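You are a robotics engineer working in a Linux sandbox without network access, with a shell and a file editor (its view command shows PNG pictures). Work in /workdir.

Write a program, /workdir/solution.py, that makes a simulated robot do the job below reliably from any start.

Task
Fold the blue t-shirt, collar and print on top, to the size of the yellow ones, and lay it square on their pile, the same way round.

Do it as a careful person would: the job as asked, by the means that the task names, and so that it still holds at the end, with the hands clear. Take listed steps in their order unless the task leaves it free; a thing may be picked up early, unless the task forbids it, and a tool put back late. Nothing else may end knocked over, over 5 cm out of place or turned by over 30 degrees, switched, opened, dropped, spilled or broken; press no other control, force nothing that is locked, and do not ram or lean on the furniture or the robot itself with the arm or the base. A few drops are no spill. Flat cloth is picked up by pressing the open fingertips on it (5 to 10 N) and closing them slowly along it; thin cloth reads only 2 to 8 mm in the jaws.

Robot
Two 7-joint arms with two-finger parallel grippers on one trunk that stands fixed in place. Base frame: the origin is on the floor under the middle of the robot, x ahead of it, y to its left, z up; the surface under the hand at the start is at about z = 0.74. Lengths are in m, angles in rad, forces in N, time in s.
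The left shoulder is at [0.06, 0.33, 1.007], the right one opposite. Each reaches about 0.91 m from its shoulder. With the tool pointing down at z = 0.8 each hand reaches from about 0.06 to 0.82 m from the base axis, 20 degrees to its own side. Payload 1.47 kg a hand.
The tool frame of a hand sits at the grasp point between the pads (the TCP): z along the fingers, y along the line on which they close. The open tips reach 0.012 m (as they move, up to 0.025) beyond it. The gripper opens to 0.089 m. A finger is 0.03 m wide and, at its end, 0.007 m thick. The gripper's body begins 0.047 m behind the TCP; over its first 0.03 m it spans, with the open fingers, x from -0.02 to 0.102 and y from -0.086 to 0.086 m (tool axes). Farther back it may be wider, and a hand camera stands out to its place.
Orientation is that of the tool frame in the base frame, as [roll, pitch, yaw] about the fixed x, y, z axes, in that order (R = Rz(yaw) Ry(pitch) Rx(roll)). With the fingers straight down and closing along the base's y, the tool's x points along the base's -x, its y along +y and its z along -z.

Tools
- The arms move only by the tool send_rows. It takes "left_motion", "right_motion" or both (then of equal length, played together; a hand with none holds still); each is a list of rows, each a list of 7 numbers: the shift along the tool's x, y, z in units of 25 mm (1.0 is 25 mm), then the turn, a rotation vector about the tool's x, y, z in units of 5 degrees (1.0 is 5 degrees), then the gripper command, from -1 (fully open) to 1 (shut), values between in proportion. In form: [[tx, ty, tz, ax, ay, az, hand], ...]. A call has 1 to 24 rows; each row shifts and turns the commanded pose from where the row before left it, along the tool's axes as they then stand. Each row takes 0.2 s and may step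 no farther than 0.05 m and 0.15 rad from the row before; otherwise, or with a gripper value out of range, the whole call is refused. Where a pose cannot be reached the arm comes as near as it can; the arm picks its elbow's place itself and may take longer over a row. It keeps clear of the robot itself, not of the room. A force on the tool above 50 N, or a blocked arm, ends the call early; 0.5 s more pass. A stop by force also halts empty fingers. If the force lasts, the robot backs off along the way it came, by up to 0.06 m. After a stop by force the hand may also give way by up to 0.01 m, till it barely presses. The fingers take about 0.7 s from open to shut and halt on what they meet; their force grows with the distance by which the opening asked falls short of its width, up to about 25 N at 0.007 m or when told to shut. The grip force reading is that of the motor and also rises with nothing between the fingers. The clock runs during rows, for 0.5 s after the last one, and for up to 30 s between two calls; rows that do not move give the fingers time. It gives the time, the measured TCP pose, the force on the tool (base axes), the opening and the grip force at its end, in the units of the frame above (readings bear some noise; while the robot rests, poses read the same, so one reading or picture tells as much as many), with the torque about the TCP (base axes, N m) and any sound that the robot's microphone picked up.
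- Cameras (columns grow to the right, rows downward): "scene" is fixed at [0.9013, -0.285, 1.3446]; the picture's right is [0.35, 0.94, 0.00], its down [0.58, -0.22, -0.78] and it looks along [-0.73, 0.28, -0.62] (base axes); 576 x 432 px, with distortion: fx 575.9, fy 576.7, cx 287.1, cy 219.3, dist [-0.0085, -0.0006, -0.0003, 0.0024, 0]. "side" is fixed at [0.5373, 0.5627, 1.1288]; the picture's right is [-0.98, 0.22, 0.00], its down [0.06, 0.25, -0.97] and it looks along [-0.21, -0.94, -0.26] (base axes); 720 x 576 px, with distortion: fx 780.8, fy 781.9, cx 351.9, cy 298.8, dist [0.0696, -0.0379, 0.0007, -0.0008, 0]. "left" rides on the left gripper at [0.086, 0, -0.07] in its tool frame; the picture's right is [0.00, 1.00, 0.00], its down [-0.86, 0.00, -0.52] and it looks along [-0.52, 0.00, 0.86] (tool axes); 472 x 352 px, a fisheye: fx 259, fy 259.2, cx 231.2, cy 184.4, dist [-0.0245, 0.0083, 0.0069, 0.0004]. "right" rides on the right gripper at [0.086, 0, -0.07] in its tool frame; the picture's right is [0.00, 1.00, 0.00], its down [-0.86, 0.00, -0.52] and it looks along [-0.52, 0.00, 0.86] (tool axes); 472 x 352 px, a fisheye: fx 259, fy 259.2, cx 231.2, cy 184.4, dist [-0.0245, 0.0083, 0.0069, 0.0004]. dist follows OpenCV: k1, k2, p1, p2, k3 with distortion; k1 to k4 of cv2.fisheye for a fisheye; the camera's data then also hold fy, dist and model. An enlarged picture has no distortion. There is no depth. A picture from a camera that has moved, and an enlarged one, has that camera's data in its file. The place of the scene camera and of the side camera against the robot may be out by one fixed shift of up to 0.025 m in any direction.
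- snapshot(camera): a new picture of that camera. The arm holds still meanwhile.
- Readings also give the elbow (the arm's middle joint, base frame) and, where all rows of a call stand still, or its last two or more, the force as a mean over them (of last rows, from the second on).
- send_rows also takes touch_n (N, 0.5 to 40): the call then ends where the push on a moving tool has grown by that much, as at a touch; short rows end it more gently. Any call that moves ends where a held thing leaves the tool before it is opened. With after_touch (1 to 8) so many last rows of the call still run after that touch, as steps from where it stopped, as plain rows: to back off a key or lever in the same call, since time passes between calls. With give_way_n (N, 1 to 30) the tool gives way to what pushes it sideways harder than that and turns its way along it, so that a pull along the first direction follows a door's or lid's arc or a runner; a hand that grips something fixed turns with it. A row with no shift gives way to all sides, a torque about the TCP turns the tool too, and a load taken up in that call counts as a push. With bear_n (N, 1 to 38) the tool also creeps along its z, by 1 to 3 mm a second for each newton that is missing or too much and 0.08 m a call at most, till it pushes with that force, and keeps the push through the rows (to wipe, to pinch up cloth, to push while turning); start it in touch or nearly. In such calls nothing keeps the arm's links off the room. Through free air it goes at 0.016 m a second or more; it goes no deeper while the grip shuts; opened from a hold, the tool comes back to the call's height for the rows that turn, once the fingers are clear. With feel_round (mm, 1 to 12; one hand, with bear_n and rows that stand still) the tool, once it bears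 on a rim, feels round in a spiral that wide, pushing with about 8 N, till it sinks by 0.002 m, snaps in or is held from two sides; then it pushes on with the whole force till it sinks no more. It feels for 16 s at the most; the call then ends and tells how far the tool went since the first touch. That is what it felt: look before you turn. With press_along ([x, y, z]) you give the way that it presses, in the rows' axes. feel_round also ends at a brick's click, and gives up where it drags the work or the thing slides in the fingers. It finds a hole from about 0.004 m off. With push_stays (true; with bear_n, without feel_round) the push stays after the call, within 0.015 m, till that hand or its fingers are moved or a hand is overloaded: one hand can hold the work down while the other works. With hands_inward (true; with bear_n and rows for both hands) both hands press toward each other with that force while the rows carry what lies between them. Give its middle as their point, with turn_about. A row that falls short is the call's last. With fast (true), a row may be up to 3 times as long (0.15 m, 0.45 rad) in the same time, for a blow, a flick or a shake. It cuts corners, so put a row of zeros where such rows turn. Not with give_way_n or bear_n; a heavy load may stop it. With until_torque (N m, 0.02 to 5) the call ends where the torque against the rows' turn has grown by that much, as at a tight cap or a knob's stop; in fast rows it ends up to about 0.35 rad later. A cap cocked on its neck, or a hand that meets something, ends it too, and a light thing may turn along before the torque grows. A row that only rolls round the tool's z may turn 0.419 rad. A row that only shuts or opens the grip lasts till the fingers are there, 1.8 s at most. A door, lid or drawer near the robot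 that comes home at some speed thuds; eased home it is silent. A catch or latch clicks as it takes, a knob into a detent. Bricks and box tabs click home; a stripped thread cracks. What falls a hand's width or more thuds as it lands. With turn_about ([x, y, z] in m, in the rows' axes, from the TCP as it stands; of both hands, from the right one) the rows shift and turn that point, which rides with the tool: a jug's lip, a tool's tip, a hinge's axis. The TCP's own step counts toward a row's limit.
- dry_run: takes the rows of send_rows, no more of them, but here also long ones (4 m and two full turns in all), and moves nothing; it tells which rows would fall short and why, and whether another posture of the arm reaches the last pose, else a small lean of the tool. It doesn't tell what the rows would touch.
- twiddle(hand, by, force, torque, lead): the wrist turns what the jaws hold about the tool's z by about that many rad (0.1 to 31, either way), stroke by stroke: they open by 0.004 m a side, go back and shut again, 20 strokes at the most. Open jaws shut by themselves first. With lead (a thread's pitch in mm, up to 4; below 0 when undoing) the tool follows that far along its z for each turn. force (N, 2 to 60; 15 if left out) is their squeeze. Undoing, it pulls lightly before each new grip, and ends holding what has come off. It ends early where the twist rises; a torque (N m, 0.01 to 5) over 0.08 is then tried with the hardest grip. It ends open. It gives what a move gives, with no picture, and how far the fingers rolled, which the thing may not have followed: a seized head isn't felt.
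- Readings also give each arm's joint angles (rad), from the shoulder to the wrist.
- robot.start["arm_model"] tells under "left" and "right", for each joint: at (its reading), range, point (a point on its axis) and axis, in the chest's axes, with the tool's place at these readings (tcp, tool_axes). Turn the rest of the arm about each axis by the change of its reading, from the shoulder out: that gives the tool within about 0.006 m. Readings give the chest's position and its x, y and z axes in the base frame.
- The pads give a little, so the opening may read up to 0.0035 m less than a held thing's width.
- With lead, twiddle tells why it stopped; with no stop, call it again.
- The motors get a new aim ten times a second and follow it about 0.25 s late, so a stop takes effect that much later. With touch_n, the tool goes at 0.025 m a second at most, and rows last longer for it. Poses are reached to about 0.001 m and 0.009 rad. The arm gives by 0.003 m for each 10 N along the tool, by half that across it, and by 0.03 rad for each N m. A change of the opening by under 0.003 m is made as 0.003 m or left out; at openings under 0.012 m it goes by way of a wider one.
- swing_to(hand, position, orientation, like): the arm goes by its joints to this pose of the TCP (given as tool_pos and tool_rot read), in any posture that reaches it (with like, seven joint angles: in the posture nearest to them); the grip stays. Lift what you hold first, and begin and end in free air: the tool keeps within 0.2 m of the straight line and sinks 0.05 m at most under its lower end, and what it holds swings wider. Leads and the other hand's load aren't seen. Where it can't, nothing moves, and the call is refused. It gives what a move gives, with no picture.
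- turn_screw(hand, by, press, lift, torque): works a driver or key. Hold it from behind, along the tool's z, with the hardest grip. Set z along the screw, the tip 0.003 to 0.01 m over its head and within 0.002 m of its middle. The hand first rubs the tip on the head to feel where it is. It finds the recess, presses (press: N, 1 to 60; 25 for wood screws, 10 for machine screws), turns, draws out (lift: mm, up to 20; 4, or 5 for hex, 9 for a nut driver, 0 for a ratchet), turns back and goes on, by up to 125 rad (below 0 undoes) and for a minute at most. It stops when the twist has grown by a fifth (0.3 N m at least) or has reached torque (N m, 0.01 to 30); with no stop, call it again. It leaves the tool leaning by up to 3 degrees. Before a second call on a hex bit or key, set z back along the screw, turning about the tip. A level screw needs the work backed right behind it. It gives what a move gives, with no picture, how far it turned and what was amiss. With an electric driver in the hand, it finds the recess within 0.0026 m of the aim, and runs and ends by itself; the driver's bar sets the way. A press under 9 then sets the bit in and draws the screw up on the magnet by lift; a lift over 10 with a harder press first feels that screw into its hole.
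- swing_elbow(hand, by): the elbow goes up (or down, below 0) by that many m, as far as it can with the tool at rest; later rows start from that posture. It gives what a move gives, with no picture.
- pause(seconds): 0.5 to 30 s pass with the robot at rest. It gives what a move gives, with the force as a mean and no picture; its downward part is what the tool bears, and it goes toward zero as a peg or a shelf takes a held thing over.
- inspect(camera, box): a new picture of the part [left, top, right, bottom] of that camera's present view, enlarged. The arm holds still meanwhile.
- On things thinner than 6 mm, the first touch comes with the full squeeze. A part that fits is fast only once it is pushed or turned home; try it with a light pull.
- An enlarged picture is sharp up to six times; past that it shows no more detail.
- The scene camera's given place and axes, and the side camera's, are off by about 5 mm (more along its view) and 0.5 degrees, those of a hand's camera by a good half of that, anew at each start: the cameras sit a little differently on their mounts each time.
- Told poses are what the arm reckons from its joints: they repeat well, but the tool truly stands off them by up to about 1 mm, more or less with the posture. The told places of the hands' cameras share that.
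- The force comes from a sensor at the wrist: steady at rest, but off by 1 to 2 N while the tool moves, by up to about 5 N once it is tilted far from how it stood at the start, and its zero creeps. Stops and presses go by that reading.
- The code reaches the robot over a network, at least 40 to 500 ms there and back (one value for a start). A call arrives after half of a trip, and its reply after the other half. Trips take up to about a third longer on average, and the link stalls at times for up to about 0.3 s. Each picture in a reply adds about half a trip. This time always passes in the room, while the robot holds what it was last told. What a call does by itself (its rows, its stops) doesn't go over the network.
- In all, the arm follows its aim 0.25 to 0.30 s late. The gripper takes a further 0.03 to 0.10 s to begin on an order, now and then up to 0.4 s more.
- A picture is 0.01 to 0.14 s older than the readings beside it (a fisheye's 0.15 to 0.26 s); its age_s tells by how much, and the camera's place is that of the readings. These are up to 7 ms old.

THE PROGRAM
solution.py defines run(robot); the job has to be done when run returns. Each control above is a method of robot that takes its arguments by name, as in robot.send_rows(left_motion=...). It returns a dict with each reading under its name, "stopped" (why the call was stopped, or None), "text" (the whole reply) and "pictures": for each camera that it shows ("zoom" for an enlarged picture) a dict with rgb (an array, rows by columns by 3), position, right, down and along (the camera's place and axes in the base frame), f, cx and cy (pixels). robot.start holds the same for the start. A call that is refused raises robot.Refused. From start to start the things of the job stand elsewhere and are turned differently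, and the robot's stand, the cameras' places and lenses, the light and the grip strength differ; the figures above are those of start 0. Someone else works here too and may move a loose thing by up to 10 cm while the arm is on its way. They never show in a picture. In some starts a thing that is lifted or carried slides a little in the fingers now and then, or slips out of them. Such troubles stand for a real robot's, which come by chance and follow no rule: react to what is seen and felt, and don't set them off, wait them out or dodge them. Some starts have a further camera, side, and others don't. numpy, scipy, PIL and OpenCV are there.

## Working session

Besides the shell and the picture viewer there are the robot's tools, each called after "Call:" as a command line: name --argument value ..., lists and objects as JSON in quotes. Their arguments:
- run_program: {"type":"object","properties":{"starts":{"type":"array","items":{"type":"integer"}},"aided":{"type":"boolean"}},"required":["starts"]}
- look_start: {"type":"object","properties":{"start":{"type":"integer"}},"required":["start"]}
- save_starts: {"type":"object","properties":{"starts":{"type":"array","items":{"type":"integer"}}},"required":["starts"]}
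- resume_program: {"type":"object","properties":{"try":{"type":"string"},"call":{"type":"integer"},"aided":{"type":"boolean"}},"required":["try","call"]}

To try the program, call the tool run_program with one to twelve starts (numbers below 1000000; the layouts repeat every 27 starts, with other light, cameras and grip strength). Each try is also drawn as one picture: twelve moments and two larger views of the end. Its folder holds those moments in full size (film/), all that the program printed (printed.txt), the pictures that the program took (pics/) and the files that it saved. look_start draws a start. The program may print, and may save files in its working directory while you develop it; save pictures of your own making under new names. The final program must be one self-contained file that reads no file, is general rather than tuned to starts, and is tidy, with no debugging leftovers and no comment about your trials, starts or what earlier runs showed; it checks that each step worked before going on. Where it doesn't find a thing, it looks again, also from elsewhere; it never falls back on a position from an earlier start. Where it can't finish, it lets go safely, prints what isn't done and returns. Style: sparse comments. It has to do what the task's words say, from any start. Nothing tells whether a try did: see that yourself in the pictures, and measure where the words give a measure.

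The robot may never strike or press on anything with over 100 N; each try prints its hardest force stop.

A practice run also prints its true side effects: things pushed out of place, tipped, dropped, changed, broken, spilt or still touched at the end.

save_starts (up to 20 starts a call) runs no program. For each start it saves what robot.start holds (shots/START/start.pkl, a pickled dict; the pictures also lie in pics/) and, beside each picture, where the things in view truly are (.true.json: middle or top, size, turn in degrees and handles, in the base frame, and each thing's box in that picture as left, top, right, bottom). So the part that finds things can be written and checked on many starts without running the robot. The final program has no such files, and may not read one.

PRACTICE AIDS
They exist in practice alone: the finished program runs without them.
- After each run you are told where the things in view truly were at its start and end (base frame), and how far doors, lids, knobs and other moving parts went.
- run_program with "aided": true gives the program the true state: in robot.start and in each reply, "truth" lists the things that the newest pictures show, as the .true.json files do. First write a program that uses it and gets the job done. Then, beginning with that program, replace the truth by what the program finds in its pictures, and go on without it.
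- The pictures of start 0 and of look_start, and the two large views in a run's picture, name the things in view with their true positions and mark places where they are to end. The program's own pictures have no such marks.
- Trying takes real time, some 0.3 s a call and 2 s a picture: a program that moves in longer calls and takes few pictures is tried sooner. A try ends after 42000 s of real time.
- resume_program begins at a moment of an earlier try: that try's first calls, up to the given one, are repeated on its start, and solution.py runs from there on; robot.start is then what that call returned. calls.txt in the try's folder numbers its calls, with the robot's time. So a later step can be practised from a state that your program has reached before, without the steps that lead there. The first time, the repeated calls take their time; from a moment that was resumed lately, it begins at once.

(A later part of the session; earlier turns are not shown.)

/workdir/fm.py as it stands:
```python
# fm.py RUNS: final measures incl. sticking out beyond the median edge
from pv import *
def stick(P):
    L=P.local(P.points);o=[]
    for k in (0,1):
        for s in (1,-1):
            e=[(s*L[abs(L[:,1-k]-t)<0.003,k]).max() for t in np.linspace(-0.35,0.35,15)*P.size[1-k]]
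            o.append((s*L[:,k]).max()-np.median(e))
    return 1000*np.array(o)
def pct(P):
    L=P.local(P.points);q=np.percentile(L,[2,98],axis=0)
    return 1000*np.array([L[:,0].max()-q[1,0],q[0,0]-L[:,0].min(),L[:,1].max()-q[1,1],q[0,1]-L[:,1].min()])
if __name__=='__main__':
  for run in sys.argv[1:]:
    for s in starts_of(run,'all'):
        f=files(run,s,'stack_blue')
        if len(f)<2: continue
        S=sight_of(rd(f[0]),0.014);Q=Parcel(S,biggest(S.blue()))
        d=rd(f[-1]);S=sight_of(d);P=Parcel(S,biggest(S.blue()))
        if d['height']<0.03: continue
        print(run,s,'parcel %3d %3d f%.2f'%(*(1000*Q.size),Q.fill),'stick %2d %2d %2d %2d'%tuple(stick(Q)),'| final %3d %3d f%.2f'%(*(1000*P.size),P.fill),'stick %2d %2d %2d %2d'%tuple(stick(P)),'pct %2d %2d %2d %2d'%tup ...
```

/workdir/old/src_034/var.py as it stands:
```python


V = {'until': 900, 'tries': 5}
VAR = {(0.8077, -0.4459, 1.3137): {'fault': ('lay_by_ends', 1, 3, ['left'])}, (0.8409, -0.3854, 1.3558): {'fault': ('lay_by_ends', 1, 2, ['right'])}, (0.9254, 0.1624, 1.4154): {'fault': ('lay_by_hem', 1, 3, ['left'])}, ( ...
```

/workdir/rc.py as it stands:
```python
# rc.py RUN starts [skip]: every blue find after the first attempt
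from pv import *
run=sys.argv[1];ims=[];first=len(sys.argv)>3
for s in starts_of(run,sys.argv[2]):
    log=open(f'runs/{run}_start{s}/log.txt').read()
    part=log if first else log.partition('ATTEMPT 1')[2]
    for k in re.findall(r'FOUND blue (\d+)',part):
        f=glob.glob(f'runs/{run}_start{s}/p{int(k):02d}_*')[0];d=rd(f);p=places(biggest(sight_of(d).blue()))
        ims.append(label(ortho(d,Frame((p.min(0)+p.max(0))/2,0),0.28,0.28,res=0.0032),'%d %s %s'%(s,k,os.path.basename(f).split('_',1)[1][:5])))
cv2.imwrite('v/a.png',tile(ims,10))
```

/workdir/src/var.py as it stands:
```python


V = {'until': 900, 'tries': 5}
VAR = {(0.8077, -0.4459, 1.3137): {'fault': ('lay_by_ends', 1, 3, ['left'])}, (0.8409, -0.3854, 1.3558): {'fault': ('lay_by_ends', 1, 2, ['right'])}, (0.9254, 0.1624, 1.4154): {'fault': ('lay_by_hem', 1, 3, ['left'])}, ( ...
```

Call:
run_program --starts '[240,241,242,243,244,245,246,247,248,249,250,251]' --aided true

```text
start 240: the program ran to its end; ended at 1100 s after 449 calls; force stops 0; side effects: none; picture: runs/035_start240/film.png
truly, at the start (base frame, m): blue t-shirt middle [0.631, -0.028, 0.772], its own corners (two of the hem, then the upper outer ends) [[0.552, -0.02, 0.741], [0.625, -0.023, 0.741], [0.665, -0.133, 0.741], [0.589, 0.056, 0.741]], the middle of its top edge [0.711, -0.063, 0.745], 20% lying open; folded yellow t-shirt middle [0.467, 0.254, 0.771], turned -88.0 degrees; folded yellow t-shirt middle [0.477, 0.259, 0.75], turned -90.0 degrees
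truly, at the end (base frame, m): blue t-shirt middle [0.686, -0.16, 0.75], its own corners (two of the hem, then the upper outer ends) [[0.53, -0.038, 0.742], [0.742, 0.092, 0.755], [0.628, -0.129, 0.748], [0.64, -0.346, 0.741]], the middle of its top edge [0.732, -0.341, 0.741], 49% lying open
Attempt 1 failed: forced slip.
Attempt 2 failed: the shirt could not be spread.
Attempt 3 failed: the shirt could not be spread.
          ^^^^^^^^^^^^^^^^^^^^^^^^^^^^
RuntimeError: enough

start 241: the program ran to its end; ended at 669 s after 276 calls; force stops 0; side effects: none; picture: runs/035_start241/film.png
truly, at the start (base frame, m): blue t-shirt middle [0.604, -0.038, 0.772], its own corners (two of the hem, then the upper outer ends) [[0.525, -0.034, 0.741], [0.598, -0.033, 0.741], [0.642, -0.141, 0.741], [0.558, 0.045, 0.741]], the middle of its top edge [0.685, -0.07, 0.745], 20% lying open; folded yellow t-shirt middle [0.625, 0.233, 0.771], turned -113.0 degrees; folded yellow t-shirt middle [0.634, 0.238, 0.75], turned -116.0 degrees
truly, at the end (base frame, m): blue t-shirt middle [0.615, 0.242, 0.799], its own corners (two of the hem, then the upper outer ends) [[0.666, 0.223, 0.788], [0.623, 0.219, 0.786], [0.681, 0.284, 0.8], [0.669, 0.197, 0.783]], the middle of its top edge [0.719, 0.187, 0.783], 25% lying open
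Attempt 1 failed: forced slip.
Attempt 2 failed: the shirt does not lie flat on its face.
The blue t-shirt lies folded on the pile.

start 242: the program ran to its end; ended at 380 s after 165 calls; force stops 0; side effects: none; picture: runs/035_start242/film.png
truly, at the start (base frame, m): blue t-shirt middle [0.654, -0.04, 0.772], its own corners (two of the hem, then the upper outer ends) [[0.579, -0.015, 0.741], [0.649, -0.034, 0.741], [0.664, -0.15, 0.741], [0.631, 0.052, 0.741]], the middle of its top edge [0.724, -0.092, 0.745], 21% lying open; folded yellow t-shirt middle [0.644, 0.185, 0.771], turned -118.0 degrees; folded yellow t-shirt middle [0.653, 0.189, 0.75], turned -120.0 degrees
truly, at the end (base frame, m): blue t-shirt middle [0.636, 0.187, 0.796], its own corners (two of the hem, then the upper outer ends) [[0.69, 0.18, 0.793], [0.672, 0.149, 0.787], [0.714, 0.182, 0.795], [0.673, 0.15, 0.793]], the middle of its top edge [0.743, 0.133, 0.783], 28% lying open
Attempt 1 failed: forced slip.
The blue t-shirt lies folded on the pile.

start 243: the program ran to its end; ended at 591 s after 244 calls; force stops 0; side effects: none; picture: runs/035_start243/film.png
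truly, at the start (base frame, m): blue t-shirt middle [0.548, -0.095, 0.772], its own corners (two of the hem, then the upper outer ends) [[0.469, -0.101, 0.741], [0.541, -0.092, 0.741], [0.598, -0.194, 0.741], [0.492, -0.019, 0.741]], the middle of its top edge [0.632, -0.117, 0.745], 20% lying open; folded yellow t-shirt middle [0.468, 0.174, 0.771], turned -106.0 degrees; folded yellow t-shirt middle [0.477, 0.175, 0.75], turned -109.0 degrees
truly, at the end (base frame, m): blue t-shirt middle [0.459, 0.171, 0.799], its own corners (two of the hem, then the upper outer ends) [[0.503, 0.17, 0.792], [0.499, 0.144, 0.795], [0.52, 0.21, 0.813], [0.461, 0.176, 0.794]], the middle of its top edge [0.567, 0.134, 0.783], 24% lying open
Attempt 1 failed: forced slip.
Attempt 2 failed: the shirt does not lie flat on its face.
The blue t-shirt lies folded on the pile.

start 244: the program ran to its end; ended at 366 s after 160 calls; force stops 0; side effects: none; picture: runs/035_start244/film.png
truly, at the start (base frame, m): blue t-shirt middle [0.587, -0.058, 0.772], its own corners (two of the hem, then the upper outer ends) [[0.509, -0.073, 0.741], [0.58, -0.055, 0.741], [0.649, -0.149, 0.741], [0.522, 0.011, 0.741]], the middle of its top edge [0.673, -0.07, 0.745], 21% lying open; folded yellow t-shirt middle [0.61, 0.265, 0.771], turned -80.0 degrees; folded yellow t-shirt middle [0.621, 0.277, 0.75], turned -83.0 degrees
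truly, at the end (base frame, m): blue t-shirt middle [0.597, 0.262, 0.796], its own corners (two of the hem, then the upper outer ends) [[0.641, 0.261, 0.79], [0.662, 0.228, 0.788], [0.636, 0.326, 0.808], [0.65, 0.258, 0.797]], the middle of its top edge [0.716, 0.272, 0.783], 29% lying open
Attempt 1 failed: forced slip.
The blue t-shirt lies folded on the pile.

start 245: the program ran to its end; ended at 388 s after 189 calls; force stops 0; side effects: none; picture: runs/035_start245/film.png
truly, at the start (base frame, m): blue t-shirt middle [0.501, 0.045, 0.772], its own corners (two of the hem, then the upper outer ends) [[0.422, 0.044, 0.741], [0.495, 0.049, 0.741], [0.546, -0.055, 0.741], [0.45, 0.125, 0.741]], the middle of its top edge [0.584, 0.019, 0.745], 21% lying open; folded yellow t-shirt middle [0.508, 0.323, 0.771], turned -104.0 degrees; folded yellow t-shirt middle [0.517, 0.323, 0.75], turned -106.0 degrees
truly, at the end (base frame, m): blue t-shirt middle [0.501, 0.325, 0.797], its own corners (two of the hem, then the upper outer ends) [[0.587, 0.32, 0.793], [0.534, 0.287, 0.787], [0.558, 0.334, 0.818], [0.498, 0.319, 0.795]], the middle of its top edge [0.617, 0.302, 0.783], 26% lying open
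Attempt 1 failed: forced slip.
The blue t-shirt lies folded on the pile.

start 246: the program ran to its end; ended at 928 s after 379 calls; force stops 0; side effects: none; picture: runs/035_start246/film.png
truly, at the start (base frame, m): blue t-shirt middle [0.47, -0.143, 0.772], its own corners (two of the hem, then the upper outer ends) [[0.392, -0.131, 0.741], [0.464, -0.138, 0.741], [0.497, -0.25, 0.741], [0.433, -0.056, 0.741]], the middle of its top edge [0.547, -0.184, 0.745], 21% lying open; folded yellow t-shirt middle [0.552, 0.112, 0.771], turned -88.0 degrees; folded yellow t-shirt middle [0.562, 0.117, 0.75], turned -91.0 degrees
truly, at the end (base frame, m): blue t-shirt middle [0.542, 0.114, 0.795], its own corners (two of the hem, then the upper outer ends) [[0.602, 0.129, 0.787], [0.591, 0.126, 0.786], [0.59, 0.147, 0.802], [0.592, 0.084, 0.798]], the middle of its top edge [0.662, 0.113, 0.783], 29% lying open
Attempt 1 failed: forced slip.
Attempt 2 failed: the shirt does not lie flat on its face.
The blue t-shirt lies folded on the pile.

start 247: the program ran to its end; ended at 914 s after 415 calls; force stops 0; side effects: none; picture: runs/035_start247/film.png
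truly, at the start (base frame, m): blue t-shirt middle [0.515, -0.133, 0.772], its own corners (two of the hem, then the upper outer ends) [[0.444, -0.169, 0.741], [0.507, -0.132, 0.741], [0.6, -0.204, 0.741], [0.434, -0.085, 0.741]], the middle of its top edge [0.601, -0.12, 0.745], 21% lying open; folded yellow t-shirt middle [0.558, 0.152, 0.771], turned -88.0 degrees; folded yellow t-shirt middle [0.568, 0.156, 0.75], turned -91.0 degrees
truly, at the end (base frame, m): blue t-shirt middle [0.605, -0.147, 0.757], its own corners (two of the hem, then the upper outer ends) [[0.643, -0.143, 0.745], [0.651, -0.155, 0.745], [0.626, -0.09, 0.764], [0.591, -0.196, 0.748]], the middle of its top edge [0.734, -0.123, 0.742], 25% lying open
Attempt 1 failed: forced slip.
Attempt 2 failed: the shirt does not lie flat on its face.
Attempt 3 failed: the hem was not caught by its corners.
Attempt 4 failed: the shirt does not lie flat on its face.
Attempt 5 failed: the shirt is not folded square to the size of the others.
          ^^^^^^^^^^^^^^^^^^^^^^^^^^^^
RuntimeError: enough

start 248: the program ran to its end; ended at 1067 s after 492 calls; force stops 0; side effects: none; picture: runs/035_start248/film.png
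truly, at the start (base frame, m): blue t-shirt middle [0.529, -0.01, 0.772], its own corners (two of the hem, then the upper outer ends) [[0.45, -0.004, 0.741], [0.523, -0.005, 0.741], [0.565, -0.115, 0.741], [0.486, 0.074, 0.741]], the middle of its top edge [0.609, -0.044, 0.745], 20% lying open; folded yellow t-shirt middle [0.476, 0.31, 0.771], turned -88.0 degrees; folded yellow t-shirt middle [0.487, 0.315, 0.75], turned -90.0 degrees
truly, at the end (base frame, m): blue t-shirt middle [0.469, 0.313, 0.796], its own corners (two of the hem, then the upper outer ends) [[0.522, 0.345, 0.796], [0.515, 0.291, 0.787], [0.533, 0.368, 0.8], [0.517, 0.319, 0.786]], the middle of its top edge [0.591, 0.311, 0.783], 28% lying open
Attempt 1 failed: forced slip.
Attempt 2 failed: the shirt is not folded square to the size of the others.
The blue t-shirt lies folded on the pile.

start 249: the program ran to its end; ended at 711 s after 320 calls; force stops 0; side effects: none; picture: runs/035_start249/film.png
truly, at the start (base frame, m): blue t-shirt middle [0.46, -0.067, 0.772], its own corners (two of the hem, then the upper outer ends) [[0.383, -0.049, 0.741], [0.455, -0.061, 0.741], [0.481, -0.175, 0.741], [0.429, 0.022, 0.741]], the middle of its top edge [0.535, -0.112, 0.745], 21% lying open; folded yellow t-shirt middle [0.427, 0.23, 0.771], turned -114.0 degrees; folded yellow t-shirt middle [0.437, 0.234, 0.75], turned -117.0 degrees
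truly, at the end (base frame, m): blue t-shirt middle [0.418, 0.234, 0.796], its own corners (two of the hem, then the upper outer ends) [[0.458, 0.207, 0.788], [0.434, 0.184, 0.787], [0.495, 0.218, 0.784], [0.447, 0.233, 0.795]], the middle of its top edge [0.536, 0.182, 0.784], 31% lying open
Attempt 1 failed: forced slip.
Attempt 2 failed: the shirt does not lie flat on its face.
The blue t-shirt lies folded on the pile.

start 250: the program ran to its end; ended at 1115 s after 476 calls; force stops 0; side effects: none; picture: runs/035_start250/film.png
truly, at the start (base frame, m): blue t-shirt middle [0.678, -0.233, 0.772], its own corners (two of the hem, then the upper outer ends) [[0.601, -0.252, 0.741], [0.671, -0.231, 0.741], [0.745, -0.321, 0.741], [0.61, -0.168, 0.741]], the middle of its top edge [0.765, -0.24, 0.745], 20% lying open; folded yellow t-shirt middle [0.61, 0.047, 0.771], turned -106.0 degrees; folded yellow t-shirt middle [0.619, 0.047, 0.75], turned -108.0 degrees
truly, at the end (base frame, m): blue t-shirt middle [0.672, -0.047, 0.778], its own corners (two of the hem, then the upper outer ends) [[0.724, 0.037, 0.763], [0.633, -0.1, 0.822], [0.559, -0.166, 0.748], [0.767, -0.047, 0.751]], the middle of its top edge [0.699, -0.136, 0.766], 32% lying open
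Attempt 1 failed: forced.
Attempt 2 failed: the shirt could not be spread.
Attempt 3 failed: the shirt could not be spread.
          ^^^^^^^^^^^^^^^^^^^^^^^^^^^^
RuntimeError: enough

start 251: the program ran to its end; ended at 719 s after 332 calls; force stops 0; side effects: none; picture: runs/035_start251/film.png
truly, at the start (base frame, m): blue t-shirt middle [0.483, -0.006, 0.772], its own corners (two of the hem, then the upper outer ends) [[0.405, -0.016, 0.741], [0.476, -0.003, 0.741], [0.539, -0.102, 0.741], [0.424, 0.067, 0.741]], the middle of its top edge [0.568, -0.024, 0.745], 20% lying open; folded yellow t-shirt middle [0.496, 0.293, 0.771], turned -72.0 degrees; folded yellow t-shirt middle [0.505, 0.304, 0.75], turned -74.0 degrees
truly, at the end (base frame, m): blue t-shirt middle [0.483, 0.287, 0.798], its own corners (two of the hem, then the upper outer ends) [[0.52, 0.324, 0.79], [0.541, 0.284, 0.787], [0.482, 0.312, 0.811], [0.536, 0.269, 0.8]], the middle of its top edge [0.596, 0.325, 0.783], 27% lying open
Attempt 1 failed: forced.
Attempt 2 failed: the hem was not caught by its corners.
The blue t-shirt lies folded on the pile.
```

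```bash
cd /workdir; python3 fm.py 035 | cut -c1-100; python3 rc.py 035 240,250,247
```

```text
035 241 parcel 227 160 f0.91 stick  4  2  2  4 | final 223 179 f0.88 stick  4  1  7  3 pct  8  7  9 
035 242 parcel 236 173 f0.91 stick  5  1  1  4 | final 228 198 f0.87 stick  5  2  2 10 pct 11  7  6 
035 243 parcel 213 179 f0.84 stick  6  3 13  1 | final 213 182 f0.87 stick  7  0  9  1 pct 12  5 11 
035 244 parcel 231 188 f0.89 stick  8  0  2  8 | final 236 198 f0.87 stick 11  2  1  3 pct 15  8  5 
035 245 parcel 214 177 f0.85 stick  9  2  0 10 | final 223 185 f0.88 stick  6  1  0  5 pct 11  8  5 
035 246 parcel 238 194 f0.86 stick  8  0  6  5 | final 231 200 f0.91 stick  8  2  2  2 pct 12  6  6 
035 248 parcel 230 164 f0.92 stick  5  1  1  1 | final 225 197 f0.89 stick  3  1  5  4 pct  8  6  8 
035 249 parcel 233 177 f0.85 stick 11  1  1 14 | final 235 212 f0.88 stick  3  3  1  2 pct 10  9  8 
035 250 parcel 231 178 f0.87 stick  4  2  0  5 | final 222 212 f0.83 stick  4  3  7 10 pct  9  8 10 
035 251 parcel 232 186 f0.87 stick  5  3  6  2 | final 222 192 f0.90 stick  5  1  4  0 pct 10  6  9 
```

View /workdir/v/a.png

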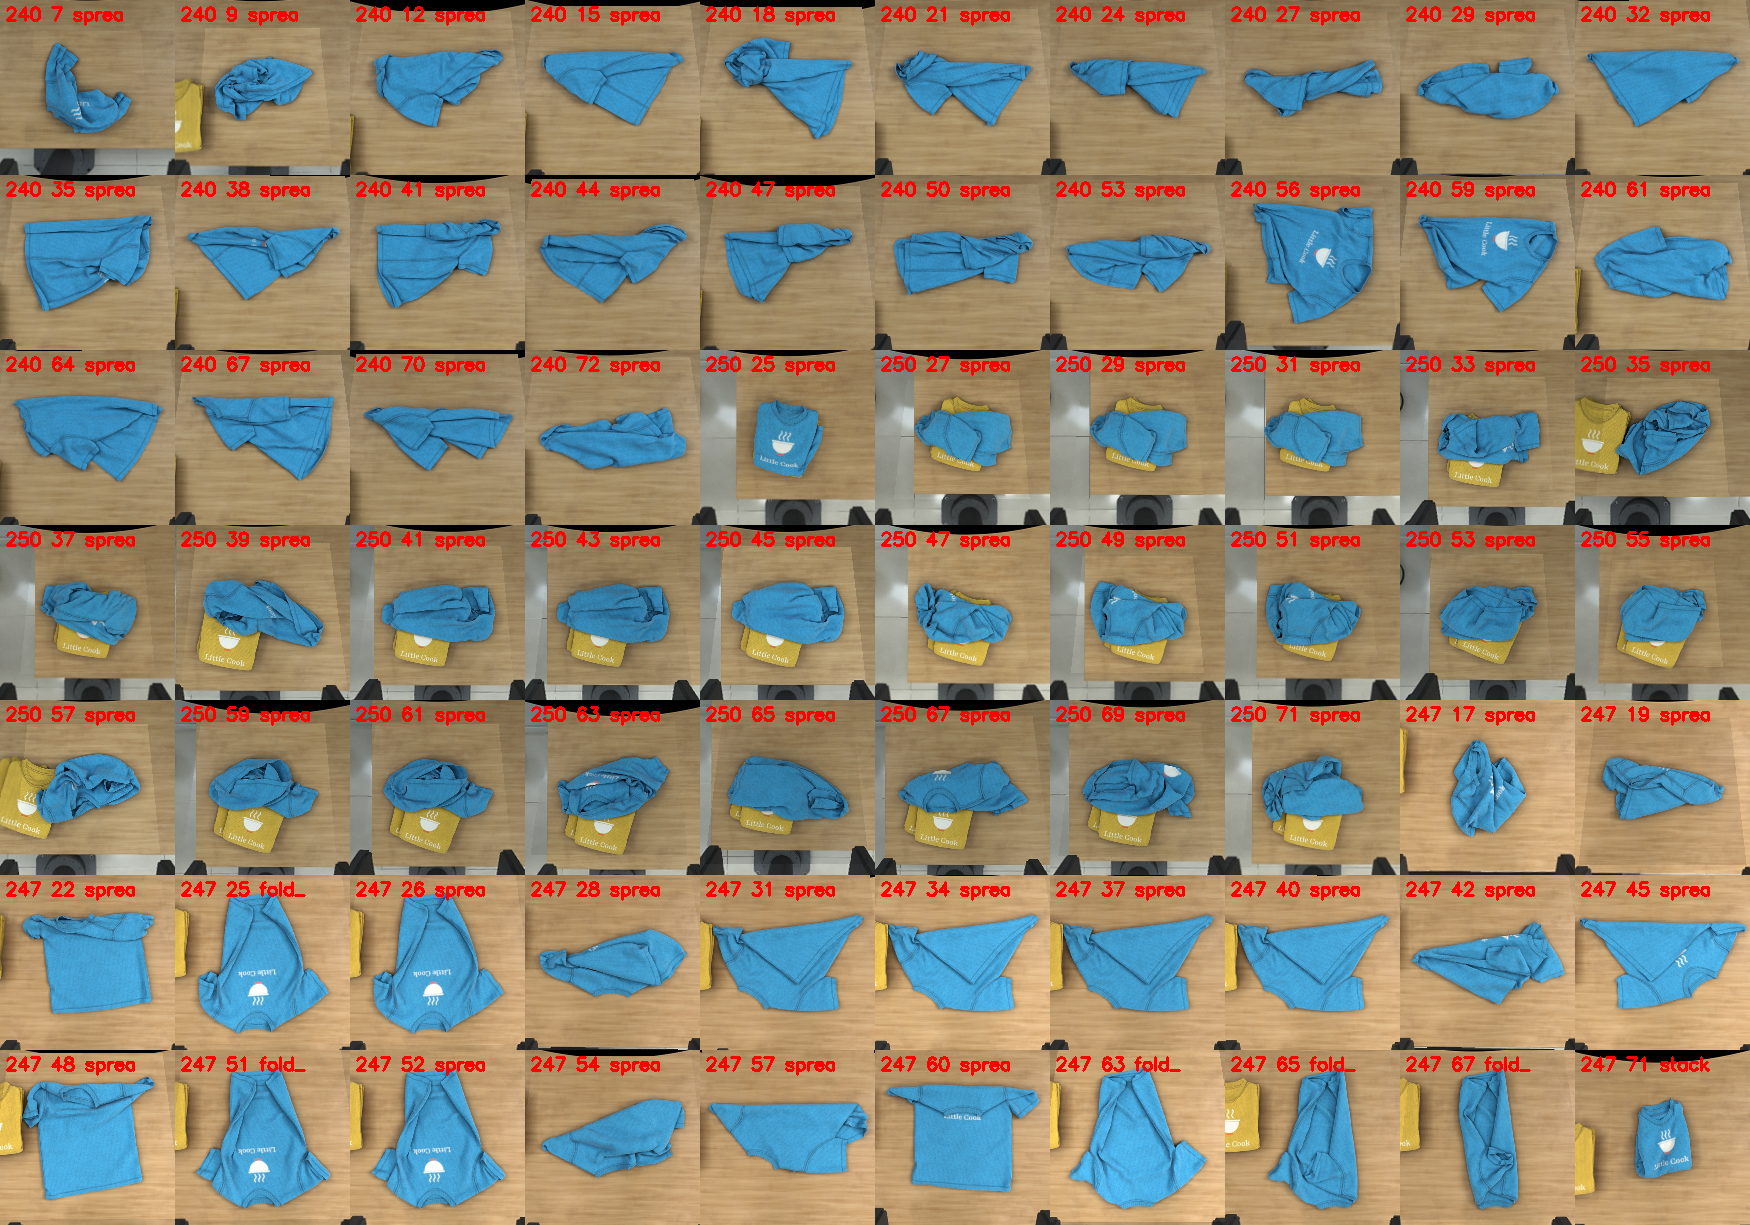

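```bash
cd /workdir && grep -E "^(ROOM|PILE|ATTEMPT)" runs/035_start250/log.txt | uniq -c | head -20; grep -E "^(PINCH|ROOM)" runs/035_start247/log.txt | cut -c1-150 | sed -n '17,30p'; grep -n "def room_for(" -A22 src/job.py
```

```text
      1 ATTEMPT 0
      1 PILE [0.611 0.053] -17.1 [0.229 0.191] height 0.0357
      1 ROOM [ 0.75 -0.32] 10
      1 ROOM [ 0.81 -0.2 ] 25
      1 PILE [0.608 0.05 ] -15.9 [0.228 0.189] height 0.0357
      1 ATTEMPT 1
     12 ROOM [ 0.8  -0.04] 0
      1 ATTEMPT 2
      2 ROOM [ 0.8  -0.04] 0
      1 PILE MOVED [0.598 0.005] -22.7
     10 ROOM [ 0.8  -0.05] 0
      1 ATTEMPT 3
PINCH lay_by_ends True {'l': ([0.478, -0.022], 273, [0.0, 0.0], 0.004), 'r': ([0.501, -0.436], -267, [0.0, 0.0], 0.0031)} gap 0.265
ROOM [ 0.63 -0.22] 0
PINCH lay_by_ends False {'l': ([0.628, 0.042], 231, [0.0, 0.0], 0.04), 'r': ([0.41, -0.235], -309, [0.0, 0.0], 0.04)} gap 0.217
ROOM [ 0.63 -0.22] 0
PINCH lay_by_ends False {'l': ([0.628, 0.039], 231, [0.0, 0.0], 0.04), 'r': ([0.414, -0.239], -309, [0.0, 0.0], 0.04)} gap 0.215
ROOM [ 0.63 -0.22] 0
PINCH lay_by_ends False {'l': ([0.626, 0.034], 231, [0.0, 0.0], 0.04), 'r': ([0.418, -0.24], -309, [0.0, 0.0], 0.04)} gap 0.208
ROOM [ 0.63 -0.22] 0
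PINCH lay_by_one_end True {'r': ([0.674, -0.394], -156, [0.0, 0.0], 0.0031)} gap 0.496
ROOM [ 0.63 -0.22] 0
PINCH lay_by_ends True {'l': ([0.485, -0.01], 265, [0.0, 0.0], 0.0053), 'r': ([0.45, -0.443], -275, [0.0, 0.0], 0.004)} gap 0.296
ROOM [ 0.66 -0.15] 5
PINCH lay_by_hem True {'l': ([0.39, -0.182], 96, [0.0, 0.0], 0.0065), 'r': ([0.63, -0.478], 6, [0.0, 0.0], 0.0031)} gap 0.110
ROOM [ 0.66 -0.15] 5
83:    def room_for(self, outline, holds, ways):
84-        """The frame in which that outline lies on the table and clear of the pile, with the holds in reach."""
85-        free = np.minimum(depth_in(self.table) - 0.025, -depth_in(polygon(self.pile.corners())))
86-        outline = line_through(outline + outline[:1], 0.03)
87-        origins = np.stack(np.meshgrid(np.arange(0.55, 0.9, 0.01), np.arange(-0.5, 0.5, 0.01)), -1).reshape(-1, 2)
88-        angles, costs = np.radians(np.arange(-30, 31, 5)), []
89-        for angle in angles:
90-            turned = Frame((0, 0), angle)
91-            clear = sample(free, origins[:, None] + turned.place(outline)).min(1)
92-            cost = ((0.045 - clear).clip(0) / 0.012) ** 2 + (angle / 0.25) ** 2 + (origins[:, 1] / 0.5) ** 2
93-            for hand, point, slack in holds:
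94-                reach = arm_length(hand, origins + turned.place(point))
95-                cost += ((reach - 0.76).clip(0) / slack) ** 2 + ((reach - 0.6).clip(0) / 0.25) ** 2
96-            costs.append(cost)
97-        for k in np.argsort(costs, axis=None)[:300]:
98-            room = Frame(origins[k % len(origins)], angles[k // len(origins)])
99-            if feasible(ways(room), 0.02):
100-                self.room = room
101-                return room
102-        raise Trouble('there is no room to lay the shirt out')
103-
104-    # -- gripping
105-
```

```bash
cd /workdir; ls; cat src/job.py; cat var.py; cat build.sh final.sh
```

```text
big.py
build.sh
cam.py
fake.py
fake4.py
fake5.py
fin.py
final.sh
fm.py
lib.py
mkvar.py
mont.py
ms.py
old
ov.py
pics
pv.py
rc.py
runs
sd.py
shots
solution.py
src
st.py
start0
sv.py
svc.py
t1.py
t10.py
t11.py
t12.py
t13.py
t14.py
t15.py
t16.py
t17.py
t18.py
t19.py
t2.py
t20.py
t21.py
t22.py
t23.py
t24.py
t3.py
t4.py
t5.py
t6.py
t7.py
t8.py
t9.py
tr.py
v


# ---------------------------------------------------------------- the job

class Job:
    def __init__(self, robot):
        self.arms = Arms(robot)
        self.table = np.zeros(MAP_SHAPE, bool)
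        self.pile = self.pile_height = self.room = None
        self.where, self.heaped = {}, True

    # -- looking

    def picture(self, hand, height):
        cam = self.arms.call('snapshot', camera=hand)['pictures'][hand]
        return Sight(cam, self.arms.pose(hand), height)

    def look(self, xy, height=0.004, hand=None, lean=0.3):
        hand = hand or nearer_hand(xy)
        tip = [np.clip(xy[0], 0.35, 0.75) - 0.05, np.clip(xy[1], -0.65, 0.65), 1.16]
        travel(self.arms, {hand: Pose(tip, np.pi * SIDE[hand], (lean, 0), FULL)})
        for h in HANDS:
            self.arms.straighten(h)
        self.arms.call('pause', seconds=0.5)
        return self.picture(hand, height)

    def find(self, colour, height=0.004, hand=None):
        """A sight from right above the blue shirt or the yellow pile, and its mask."""
        spots = [self.where.get(colour), (0.55, 0.0), (0.55, -0.45), (0.55, 0.45), (0.35, 0.0), (0.75, 0.0)]
        for spot in spots:
            for _ in range(3 * (spot is not None)):
                sight = self.look(spot, height, hand)
                mask = biggest(getattr(sight, colour)() & self.table)
                if area(mask) < 0.01:
                    break
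                points = places(mask)
                self.where[colour] = middle = (points.min(0) + points.max(0)) / 2
                if sight.shows_whole(mask) and dist(middle, spot) < 0.06:
                    return sight, mask
                spot = middle
            hand = None
        raise Trouble(f'the {colour} cloth was not found')

    def survey(self):
        wood = np.zeros(MAP_SHAPE, bool)
        for y in (-0.3, 0.3):
            sight = self.look((0.5, y), 0.0, lean=0.42)
            wood |= sight.table()
            for colour in ('blue', 'yellow'):
                mask = biggest(getattr(sight, colour)() & hull_of(wood))
                if area(mask) > 0.01:
                    self.where[colour] = places(mask).mean(0)
        self.table = np.maximum.accumulate(hull_of(wood))
        self.measure_pile()

    def measure_pile(self, hand=None):
        sight, mask = self.find('yellow', self.pile_height or 0.03, hand)
        if self.pile_height is None:
            hand = nearer_hand(self.where['yellow'])
            second = self.look(self.where['yellow'] - [0, 0.16 * SIDE[hand]], sight.height, hand)
            self.pile_height = height_of_print([(sight, mask), (second, biggest(second.yellow() & self.table))]) + 0.006
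        sight = sight.on_level(self.pile_height - 0.014)
        pile = Parcel(sight, hull_of(biggest(sight.yellow() & self.table)))
        if not pile.face_up:
            raise Trouble('the print on the pile was not found')
        self.pile = pile

    def pile_moved(self, sight):
        sight = sight.on_level(self.pile_height - 0.006)
        return self.pile.follow(sight, biggest(sight.yellow() & self.table))

    def find_shirt(self, height=0.004, hand=None):
        sight, mask = self.find('blue', height, hand)
        floor = self.floor_at(self.where['blue'], 0.0)
        if floor:
            sight = sight.on_level(floor + height)
            mask = biggest(sight.blue() & self.table)
        return sight, mask

    def floor_at(self, xy, margin=0.03):
        return self.pile_height if (np.abs(self.pile.local(xy)) < self.pile.size / 2 + margin).all() else 0.0

    def room_for(self, outline, holds, ways):
        """The frame in which that outline lies on the table and clear of the pile, with the holds in reach."""
        free = np.minimum(depth_in(self.table) - 0.025, -depth_in(polygon(self.pile.corners())))
        outline = line_through(outline + outline[:1], 0.03)
        origins = np.stack(np.meshgrid(np.arange(0.55, 0.9, 0.01), np.arange(-0.5, 0.5, 0.01)), -1).reshape(-1, 2)
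        angles, costs = np.radians(np.arange(-30, 31, 5)), []
        for angle in angles:
            turned = Frame((0, 0), angle)
            clear = sample(free, origins[:, None] + turned.place(outline)).min(1)
            cost = ((0.045 - clear).clip(0) / 0.012) ** 2 + (angle / 0.25) ** 2 + (origins[:, 1] / 0.5) ** 2
            for hand, point, slack in holds:
                reach = arm_length(hand, origins + turned.place(point))
                cost += ((reach - 0.76).clip(0) / slack) ** 2 + ((reach - 0.6).clip(0) / 0.25) ** 2
            costs.append(cost)
        for k in np.argsort(costs, axis=None)[:300]:
            room = Frame(origins[k % len(origins)], angles[k // len(origins)])
            if feasible(ways(room), 0.02):
                self.room = room
                return room
        raise Trouble('there is no room to lay the shirt out')

    # -- gripping

    def pinch(self, grips, sight, mask, least=0.0012):
        """Presses the open fingertips on the cloth and closes them; lets go again unless every hand has cloth."""
        arms, poses = self.arms, {h: level_grip(h, g) for h, g in grips.items()}
        floor, low = (max(self.floor_at(g.tip, margin) for g in grips.values()) for margin in (0.03, -0.01))

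        def over(*heights):
            return {h: [Pose(at(p.tip, z + lowest(p)), None, p.lean) for z in heights] for h, p in poses.items()}

        travel(arms, hovering(poses, floor))
        arms.move(over(floor + 0.08, floor + 0.08))
        if any(has_moved(mask, self.picture(h, sight.height), p.tip[:2]) for h, p in poses.items()):
            return False
        arms.move(over(floor + 0.016, floor + 0.007))
        if low < floor:
            arms.move(over(low + 0.007), step=0.01, touch_n=6)
        width = max(p.width for p in poses.values())
        stopped = arms.jaws(grips, [width] * 4 + [width / 2, 0.0], bear_n=7)
        if not stopped and all(least < arms.opening(h) < 0.016 for h in grips):
            return True
        release(arms, grips, width)
        return False

    def put_down(self, held):
        room, arms = self.room, self.arms
        shift = room.place([-0.06, 0]) - np.mean([p.tip[:2] for p in held.values()], 0)
        ways = {}
        for h, p in arms.poses().items():
            ways[h] = [Pose(at(p.tip, max(p.tip[2] - TABLE_Z, 0.3)), None, p.lean)]
            if h in held:
                ways[h] += [Pose(at(p.tip[:2] + shift - k * room.u, z), None, p.lean) for k, z in ((0.2, 0.3), (0, 0.04))]
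            else:
                ways[h] += [Pose(HOME[h] + [0, 0.2 * SIDE[h], 0]), Pose()]
        arms.move(ways)
        self.where['blue'] = room.place([-0.15, 0])

    def let_go(self):
        """Lays whatever the hands hold on the free part of the table, opens them and takes them away."""
        held = {h: p for h, p in self.arms.poses().items() if self.arms.holds(h)}
        if held:
            with suppress(Trouble):
                self.put_down(held)
        with suppress(Trouble):
            self.arms.jaws(HANDS, [0.045] * 3)
            travel(self.arms, {})
        for h in HANDS:
            if self.arms.pose(h).tip[2] < HOME[h][2] - 0.03:
                with suppress(Trouble):
                    self.arms.swing(h, Pose(HOME[h], SIDE[h] * np.pi, np.zeros(2)))

    # -- the steps

    def room_for_ends(self):
        trail = [(-0.08, 0.22), (-0.27, 0.17)] if self.heaped else [(-0.22, 0.235), (-0.36, 0.17)]
        holds = [(h, (0, 0.21 * SIDE[h]), 0.03) for h in HANDS]
        return self.room_for(both_sides([(0.03, 0.23)] + trail), holds, self.laying_by_ends)

    def laying_by_ends(self, room, span=0.42):
        drop = 0.34 if self.heaped else 0.43
        return level_pair(room, [(-drop - 0.01, drop, span), (-0.05, 0.04, span), (0, 0.012, span)])

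    def lay_by_ends(self, grips, sight, mask):
        """Takes two ends of the shirt, draws them taut and lays it out; tells whether it got hold of them."""
        arms, room = self.arms, self.room_for_ends()
        if not self.pinch(grips, sight, mask):
            return False
        line = grips['left'].tip - grips['right'].tip
        span = np.linalg.norm(line) + 0.05 * self.heaped
        yaws = {h: g.yaw + room.angle + np.pi / 2 - angle_of(line) for h, g in grips.items()}
        ways = level_pair(room, [(-0.15, 0.26, span), (-0.23, 0.38 if self.heaped else 0.47, span)], yaws)
        arms.move({h: [Pose(at(g.tip, 0.08), None, g.lean)] + ways[h] for h, g in grips.items()})
        if not self.heaped:
            shake(arms, HANDS, -0.11 * room.u)
        arms.move(self.laying_by_ends(room, stretch(arms, 0.58, 3.5)), step=0.04)
        release(arms, HANDS, 0.04)
        self.where['blue'] = room.place([-0.12, 0])
        return True

    def lay_by_one_end(self, sight, mask, misses):
        """Hangs the shirt by one end and draws that end over to the other side, which also turns it round."""
        arms, room, parcel = self.arms, self.room_for_ends(), Parcel(sight, mask)
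        floor = self.floor_at(parcel.origin, 0.0)
        neck = parcel.place([-near_edge(parcel.local(parcel.points) * [-1, 1], 0.0), 0])
        end = min(farthest_apart(corners_of(mask, 0.0005)), key=lambda p: (self.floor_at(p, 0.02) != floor, p[0]))
        if lies_backward(sight, mask):
            cuffs = [extreme(parcel.points, np.array([0.0, s])) for s in (-1, 1)]
            end = max(cuffs, key=lambda p: (not self.floor_at(p, 0.02), abs(p[1] - parcel.points[:, 1].mean())))
        elif parcel.is_like(self.pile.size, 0.07, 0.75) and arm_length(nearer_hand(neck), neck) < 0.78 and misses < 3:
            end = neck
        way, side = inward(mask, end), 1 if end[1] < parcel.origin[1] else -1
        tip = end + (0.015 + 0.005 * (misses % 3) + 0.02 * (floor > 0)) * way
        line = room.place([[-0.15, side * v - 0.03] for v in (-0.24, 0.19, 0.24)])
        hand = nearer_hand(tip) if max(arm_length(h, tip) for h in HANDS) > 0.72 else nearer_hand(*line)
        if not self.pinch({hand: Pose(tip, yaw_for(hand, tip, way, heading(0.0)), None, 0.04)}, sight, mask):
            return False
        up = [(tip, floor + 0.1), (no_farther(hand, parcel.origin, 0.65), 0.54), (no_farther(hand, line[0], 0.68), 0.54)]
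        aside = Pose(HOME[OTHER[hand]] - [0, 0.25 * SIDE[hand], 0])
        arms.move({hand: [Pose(at(xy, z)) for xy, z in up], OTHER[hand]: [Pose(), aside, Pose()]})
        shake(arms, [hand], -0.11 * heading(azimuth(hand, line[0])))
        arms.move({hand: [Pose(at(no_farther(hand, xy, 0.78), z)) for xy, z in zip(line[1:], (0.04, 0.012))]}, step=0.04)
        release(arms, [hand], 0.04)
        self.where['blue'] = room.place([-0.15, 0])
        return True

    def lay_by_hem(self, grips, sight, mask):
        """Hangs the shirt by its hem, lays it face down and turns the corners in; tells whether it got hold of them."""
        arms = self.arms

        def yaws(room, degrees):
            return {h: room.angle + SIDE[h] * np.radians(degrees) for h in HANDS}

        def laying(room, span=0.3):
            stations = (-0.445, 0.46, 90), (-0.05, 0.04, 120), (0, 0.015, 135)
            legs = [level_pair(room, [(u, z, span)], yaws(room, yaw)) for u, z, yaw in stations]
            return {h: [leg[h][0] for leg in legs] for h in HANDS}

        outline = [(u - 0.39, v - 0.015) for u, v in both_sides(COLLAR[2:3] + FLANK)]
        holds = [(h, (0, 0.16 * SIDE[h]), 0.03) for h in HANDS] + [(h, (0, 0.03 * SIDE[h]), 0.07) for h in HANDS]
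        room = self.room_for(outline, holds, laying)
        if not self.pinch(grips, sight, mask):
            return False
        onward = unit(places(mask).mean(0) - np.mean([g.tip for g in grips.values()], 0))
        ways = level_pair(room, [(-0.22, 0.36, 0.28), (-0.22, 0.48, 0.28)], yaws(room, 90))
        arms.move({h: [Pose(at(g.tip + 0.04 * onward, 0.12))] + ways[h] for h, g in grips.items()})
        span = stretch(arms, HEM + 0.05, 2.5)
        ways = laying(room, span)
        arms.move({h: way[:1] for h, way in ways.items()}, step=0.025)
        arms.move({h: way[1:] for h, way in ways.items()}, step=0.04)
        self.where['blue'] = room.place([-0.18, 0])
        if abs(span - HEM) > 0.035:
            release(arms, HANDS)
            raise Trouble('the hem was not caught by its corners')
        for h in ('right', 'left'):
            s = SIDE[h]
            inward_arc = arc(arms.pose(h).tip[:2], room.place([0, s * 0.025]), 0.045, 0.008)
            way = [Pose(at(xy, z + 0.006), yaws(room, 150 + 15 * k)[h]) for k, (xy, z) in enumerate(inward_arc)]
            turned = feasible({h: way})
            if turned:
                arms.move({h: way}, step=0.03)
            release(arms, [h], 0.035, 0.012 * unit(room.u + (-s if turned else s) * room.v))
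            if h == 'right':
                arms.move({h: [Pose(at(room.place([-0.25, -0.45]), 0.35))]})
        return True

    def two_handed(self, sight, mask, lays, misses):
        """The ways, best first, in which both hands can lay the shirt out from where it lies."""
        if lies_backward(sight, mask) or self.floor_at(self.where['blue'], 0.0):
            return []
        hem = find_hem(mask)
        options = [(self.lay_by_hem, hem_grips(mask, hem, 0.008 + 0.004 * misses))] if hem else []
        for ends in pairs_of_ends(mask, self.room, lays) if lays < 6 else []:
            if dist(*ends) > (0.2 if self.heaped else 0.32):
                options.append((self.lay_by_ends, end_grips(mask, ends, 0.026 + 0.004 * misses, self.heaped)))
        return [(lay, grips) for lay, grips in options
                if within_reach(grips) and not any(self.floor_at(g.tip, 0.02) for g in grips.values())]

    def spread(self):
        """Lays the shirt out, as often as it takes, until it can be laid on its face by the hem."""
        lays = misses = 0
        for _ in range(12):
            sight, mask = self.find_shirt()
            self.pile_moved(sight)
            options = self.two_handed(sight, mask, lays, misses % 3)[misses // 3:]
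            lay, grips = options[0] if options else (None, None)
            if not (lay(grips, sight, mask) if lay else self.lay_by_one_end(sight, mask, misses)):
                misses += 1
                continue
            if lay == self.lay_by_hem:
                return
            lays, misses, self.heaped = lays + 1 if lay else 0, 0, False
        raise Trouble('the shirt could not be spread')

    def fold_sides(self):
        """Turns over whatever lies beyond the two fold lines, until a strip is left."""
        line, misses = self.pile.size[1] / 2 - EASE, 0
        for _ in range(10):
            sight, mask = self.find_shirt()
            shirt, miss = find_collar(mask, self.room.angle)
            local = shirt.local(places(mask))
            if area(sight.print_on(mask)) > 0.0004 or miss > 0.004 or abs(local[:, 0].max() - LENGTH) > 0.035:
                raise Trouble('the shirt does not lie flat on its face')
            flap = next_flap(local, line)
            if flap is None:
                return shirt, sight, mask
            s = np.sign(flap[1])
            start, end = shirt.place([flap - [0, s * (0.009 + 0.005 * misses)], landing(flap, line)])
            hand = nearer_hand(start, end)
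            if not self.pinch({hand: Pose(start, yaw_for(hand, start, shirt.v, shirt.u), None, 0.032)}, sight, mask):
                misses += 1
                continue
            misses = 0
            over = arc(start, end, 0.39 * dist(start, end), 0.014)
            self.arms.move({hand: [Pose(at(xy, z)) for xy, z in over]}, step=0.03)
            release(self.arms, [hand], 0.032, -s * shirt.v * 0.02)
        raise Trouble('the sides would not stay folded')

    def fold_in_half(self):
        """Carries the shoulders over to the hem, so that the chest comes on top."""
        for attempt in range(4):
            shirt, sight, mask = self.fold_sides()
            local = shirt.local(places(mask))
            low, high = np.percentile(local[local[:, 0] < 0.06, 1], [0.5, 99.5])
            grips = {}
            for h in HANDS:
                v = (low + high) / 2 + SIDE[h] * np.clip((high - low) / 2 - 0.018, 0.056, 0.066)
                tip = shirt.place([near_edge(local, v) + 0.015 + 0.005 * attempt, v])
                grips[h] = Pose(tip, shirt.angle + SIDE[h] * np.radians(250), -0.24 * SIDE[h] * shirt.v, 0.045)
            if self.pinch(grips, sight, mask, 0.0012 + 0.001 * (attempt < 2)):
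                break
        else:
            raise Trouble('the shoulders could not be pinched')
        start = Frame(np.mean([g.tip for g in grips.values()], 0), shirt.angle)
        run = 2 * (self.pile.size[0] - shirt.local(start.origin)[0]) - 0.017
        back = 0.0  # how far to draw the strip nearer first, so that the hem is within reach
        while back < 0.16 and max(arm_length(h, g.tip + (run - back) * shirt.u) for h, g in grips.items()) > 0.835:
            back += 0.01
        first, last = start.place([[-back, 0], [run - back, -0.007]])
        stations = [(first, 0.03)] * (back > 0) + arc(first, last, 0.4 * run, 0.024, 8)
        self.arms.move(carried(grips, start, [(xy, z, shirt.angle, 0.0) for xy, z in stations]), step=0.035)
        release(self.arms, HANDS, 0.045, 0.02 * shirt.u)
        self.where['blue'] = shirt.place([0.33 - back, 0])

    def onto_pile(self, parcel, grips):
        """Ways that hang the parcel over the far edge of the pile and lay it down from there."""
        start = Frame(np.mean([g.tip for g in grips.values()], 0), parcel.angle)
        u, v = parcel.local(start.origin)
        hang, angle = parcel.collar_end() - u, parcel.angle + wrap(self.pile.angle - parcel.angle)
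        middle = (parcel.collar_end() - parcel.size[0] / 2) / 2 - 0.013
        floor, top, toe = self.floor_at(parcel.origin, 0.0), self.pile_height, 0.28
        lift = [(start.place([k, 0]), z, start.angle, toe * t) for k, z, t in
                ((0, floor + 0.04, 0), (0.05, floor + 0.15, 0.8), (0.12, top + hang + 0.04, 1))]
        lay = [(self.pile.place([u - middle + k, v - 0.005]), top + z, angle, toe * t) for k, z, t in
               ((hang + 0.015, hang + 0.035, 1), (hang + 0.012, hang, 1), (hang - 0.03, hang - 0.02, 1),
                (0.03, 0.04, 0.3), (0, 0.011, 0))]
        return drawn_in(carried(grips, start, lift + lay), 0.025)

    def carry_over(self, parcel, sight, mask, misses):
        """Hangs the folded shirt by its fold and lays it on the pile, collar first; tells whether it got hold of it."""
        arms, hand = self.arms, nearer_hand(self.pile.origin)
        local = parcel.local(parcel.points)
        low, high = np.percentile(local[local[:, 0] < -0.06, 1], [0.5, 99.5])

        def edge(side, inset):
            v = (low + high) / 2 + side * max((high - low) / 2 - 0.06, 0.056)
            return parcel.place([near_edge(local, v) + inset + 0.004 * misses, v])

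        def follow_way(legs, step):
            arms.move({h: way[legs] for h, way in self.onto_pile(parcel, grips).items()}, step=step)

        grips = {h: Pose(edge(s, 0.008), parcel.angle + s * np.radians(255), -0.24 * s * parcel.v, 0.05)
                 for h, s in SIDE.items()}
        if not feasible(self.onto_pile(parcel, grips)):
            grips = {hand: Pose(edge(0, 0.012), yaw_for(hand, parcel.origin, parcel.u, SIDE[hand] * parcel.v), (0, 0), 0.05)}
        if not self.pinch(grips, sight, mask, 0.0012 + 0.0033 * (misses < 2)):
            return False
        follow_way(slice(4), 0.03)
        for _ in range(3):
            check_hold(arms, grips)
            if not self.pile_moved(self.picture(hand, self.pile_height)):
                break
            follow_way(slice(3, 4), 0.03)
        follow_way(slice(4, None), 0.025)
        release(arms, grips, 0.05, -0.006 * self.pile.u)
        self.where['blue'] = self.where['yellow'] = self.pile.origin
        return True

    def stack(self):
        """Lays the folded shirt on the pile, and once more where it does not lie square."""
        eye = nearer_hand(self.pile.origin, self.where['blue'])
        self.measure_pile(eye)
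        choosy, misses = self.arms.clock() < CHOOSY_UNTIL, 0
        slack = 0.022 if choosy else 0.025
        for _ in range(6):
            sight, mask = self.find_shirt(0.014, eye)
            parcel = Parcel(sight, mask)
            if self.floor_at(parcel.origin, 0.0):
                neat = parcel.is_like(self.pile.size, slack, 0.84 if choosy else 0.8) and parcel.sticking_out() < 0.015
            else:
                neat = parcel.is_like(self.pile.size - HANGING, *((0.026, 0.82) if choosy else (0.05, 0.75)))
            if not neat:
                raise Trouble('the shirt is not folded square to the size of the others')
            if parcel.lies_on(self.pile, slack):
                return
            misses = 0 if self.carry_over(parcel, sight, mask, misses) else misses + 1
        raise Trouble('the shirt does not lie square on the pile')

    def do(self):
        if self.pile is None:
            self.survey()
        self.spread()
        self.fold_in_half()
        self.stack()


def run(robot):
    job = Job(robot)
    for attempt in range(1, 11):
        try:
            job.do()
            print('The blue t-shirt lies folded on the pile.')
            return
        except Trouble as trouble:
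            print(f'Attempt {attempt} failed: {trouble}.')
        finally:
            job.let_go()
        if job.arms.clock() > TRY_UNTIL:
            break
        job.heaped = job.room is None
    print('Not done: the blue t-shirt does not lie neatly folded on the pile.')
cd /workdir; cat src/base.py src/see.py src/act.py src/job.py src/var.py src/dev.py > solution.py
cd /workdir; cat src/base.py src/see.py src/act.py src/job.py > solution.pycat: var.py: No such file or directory
```

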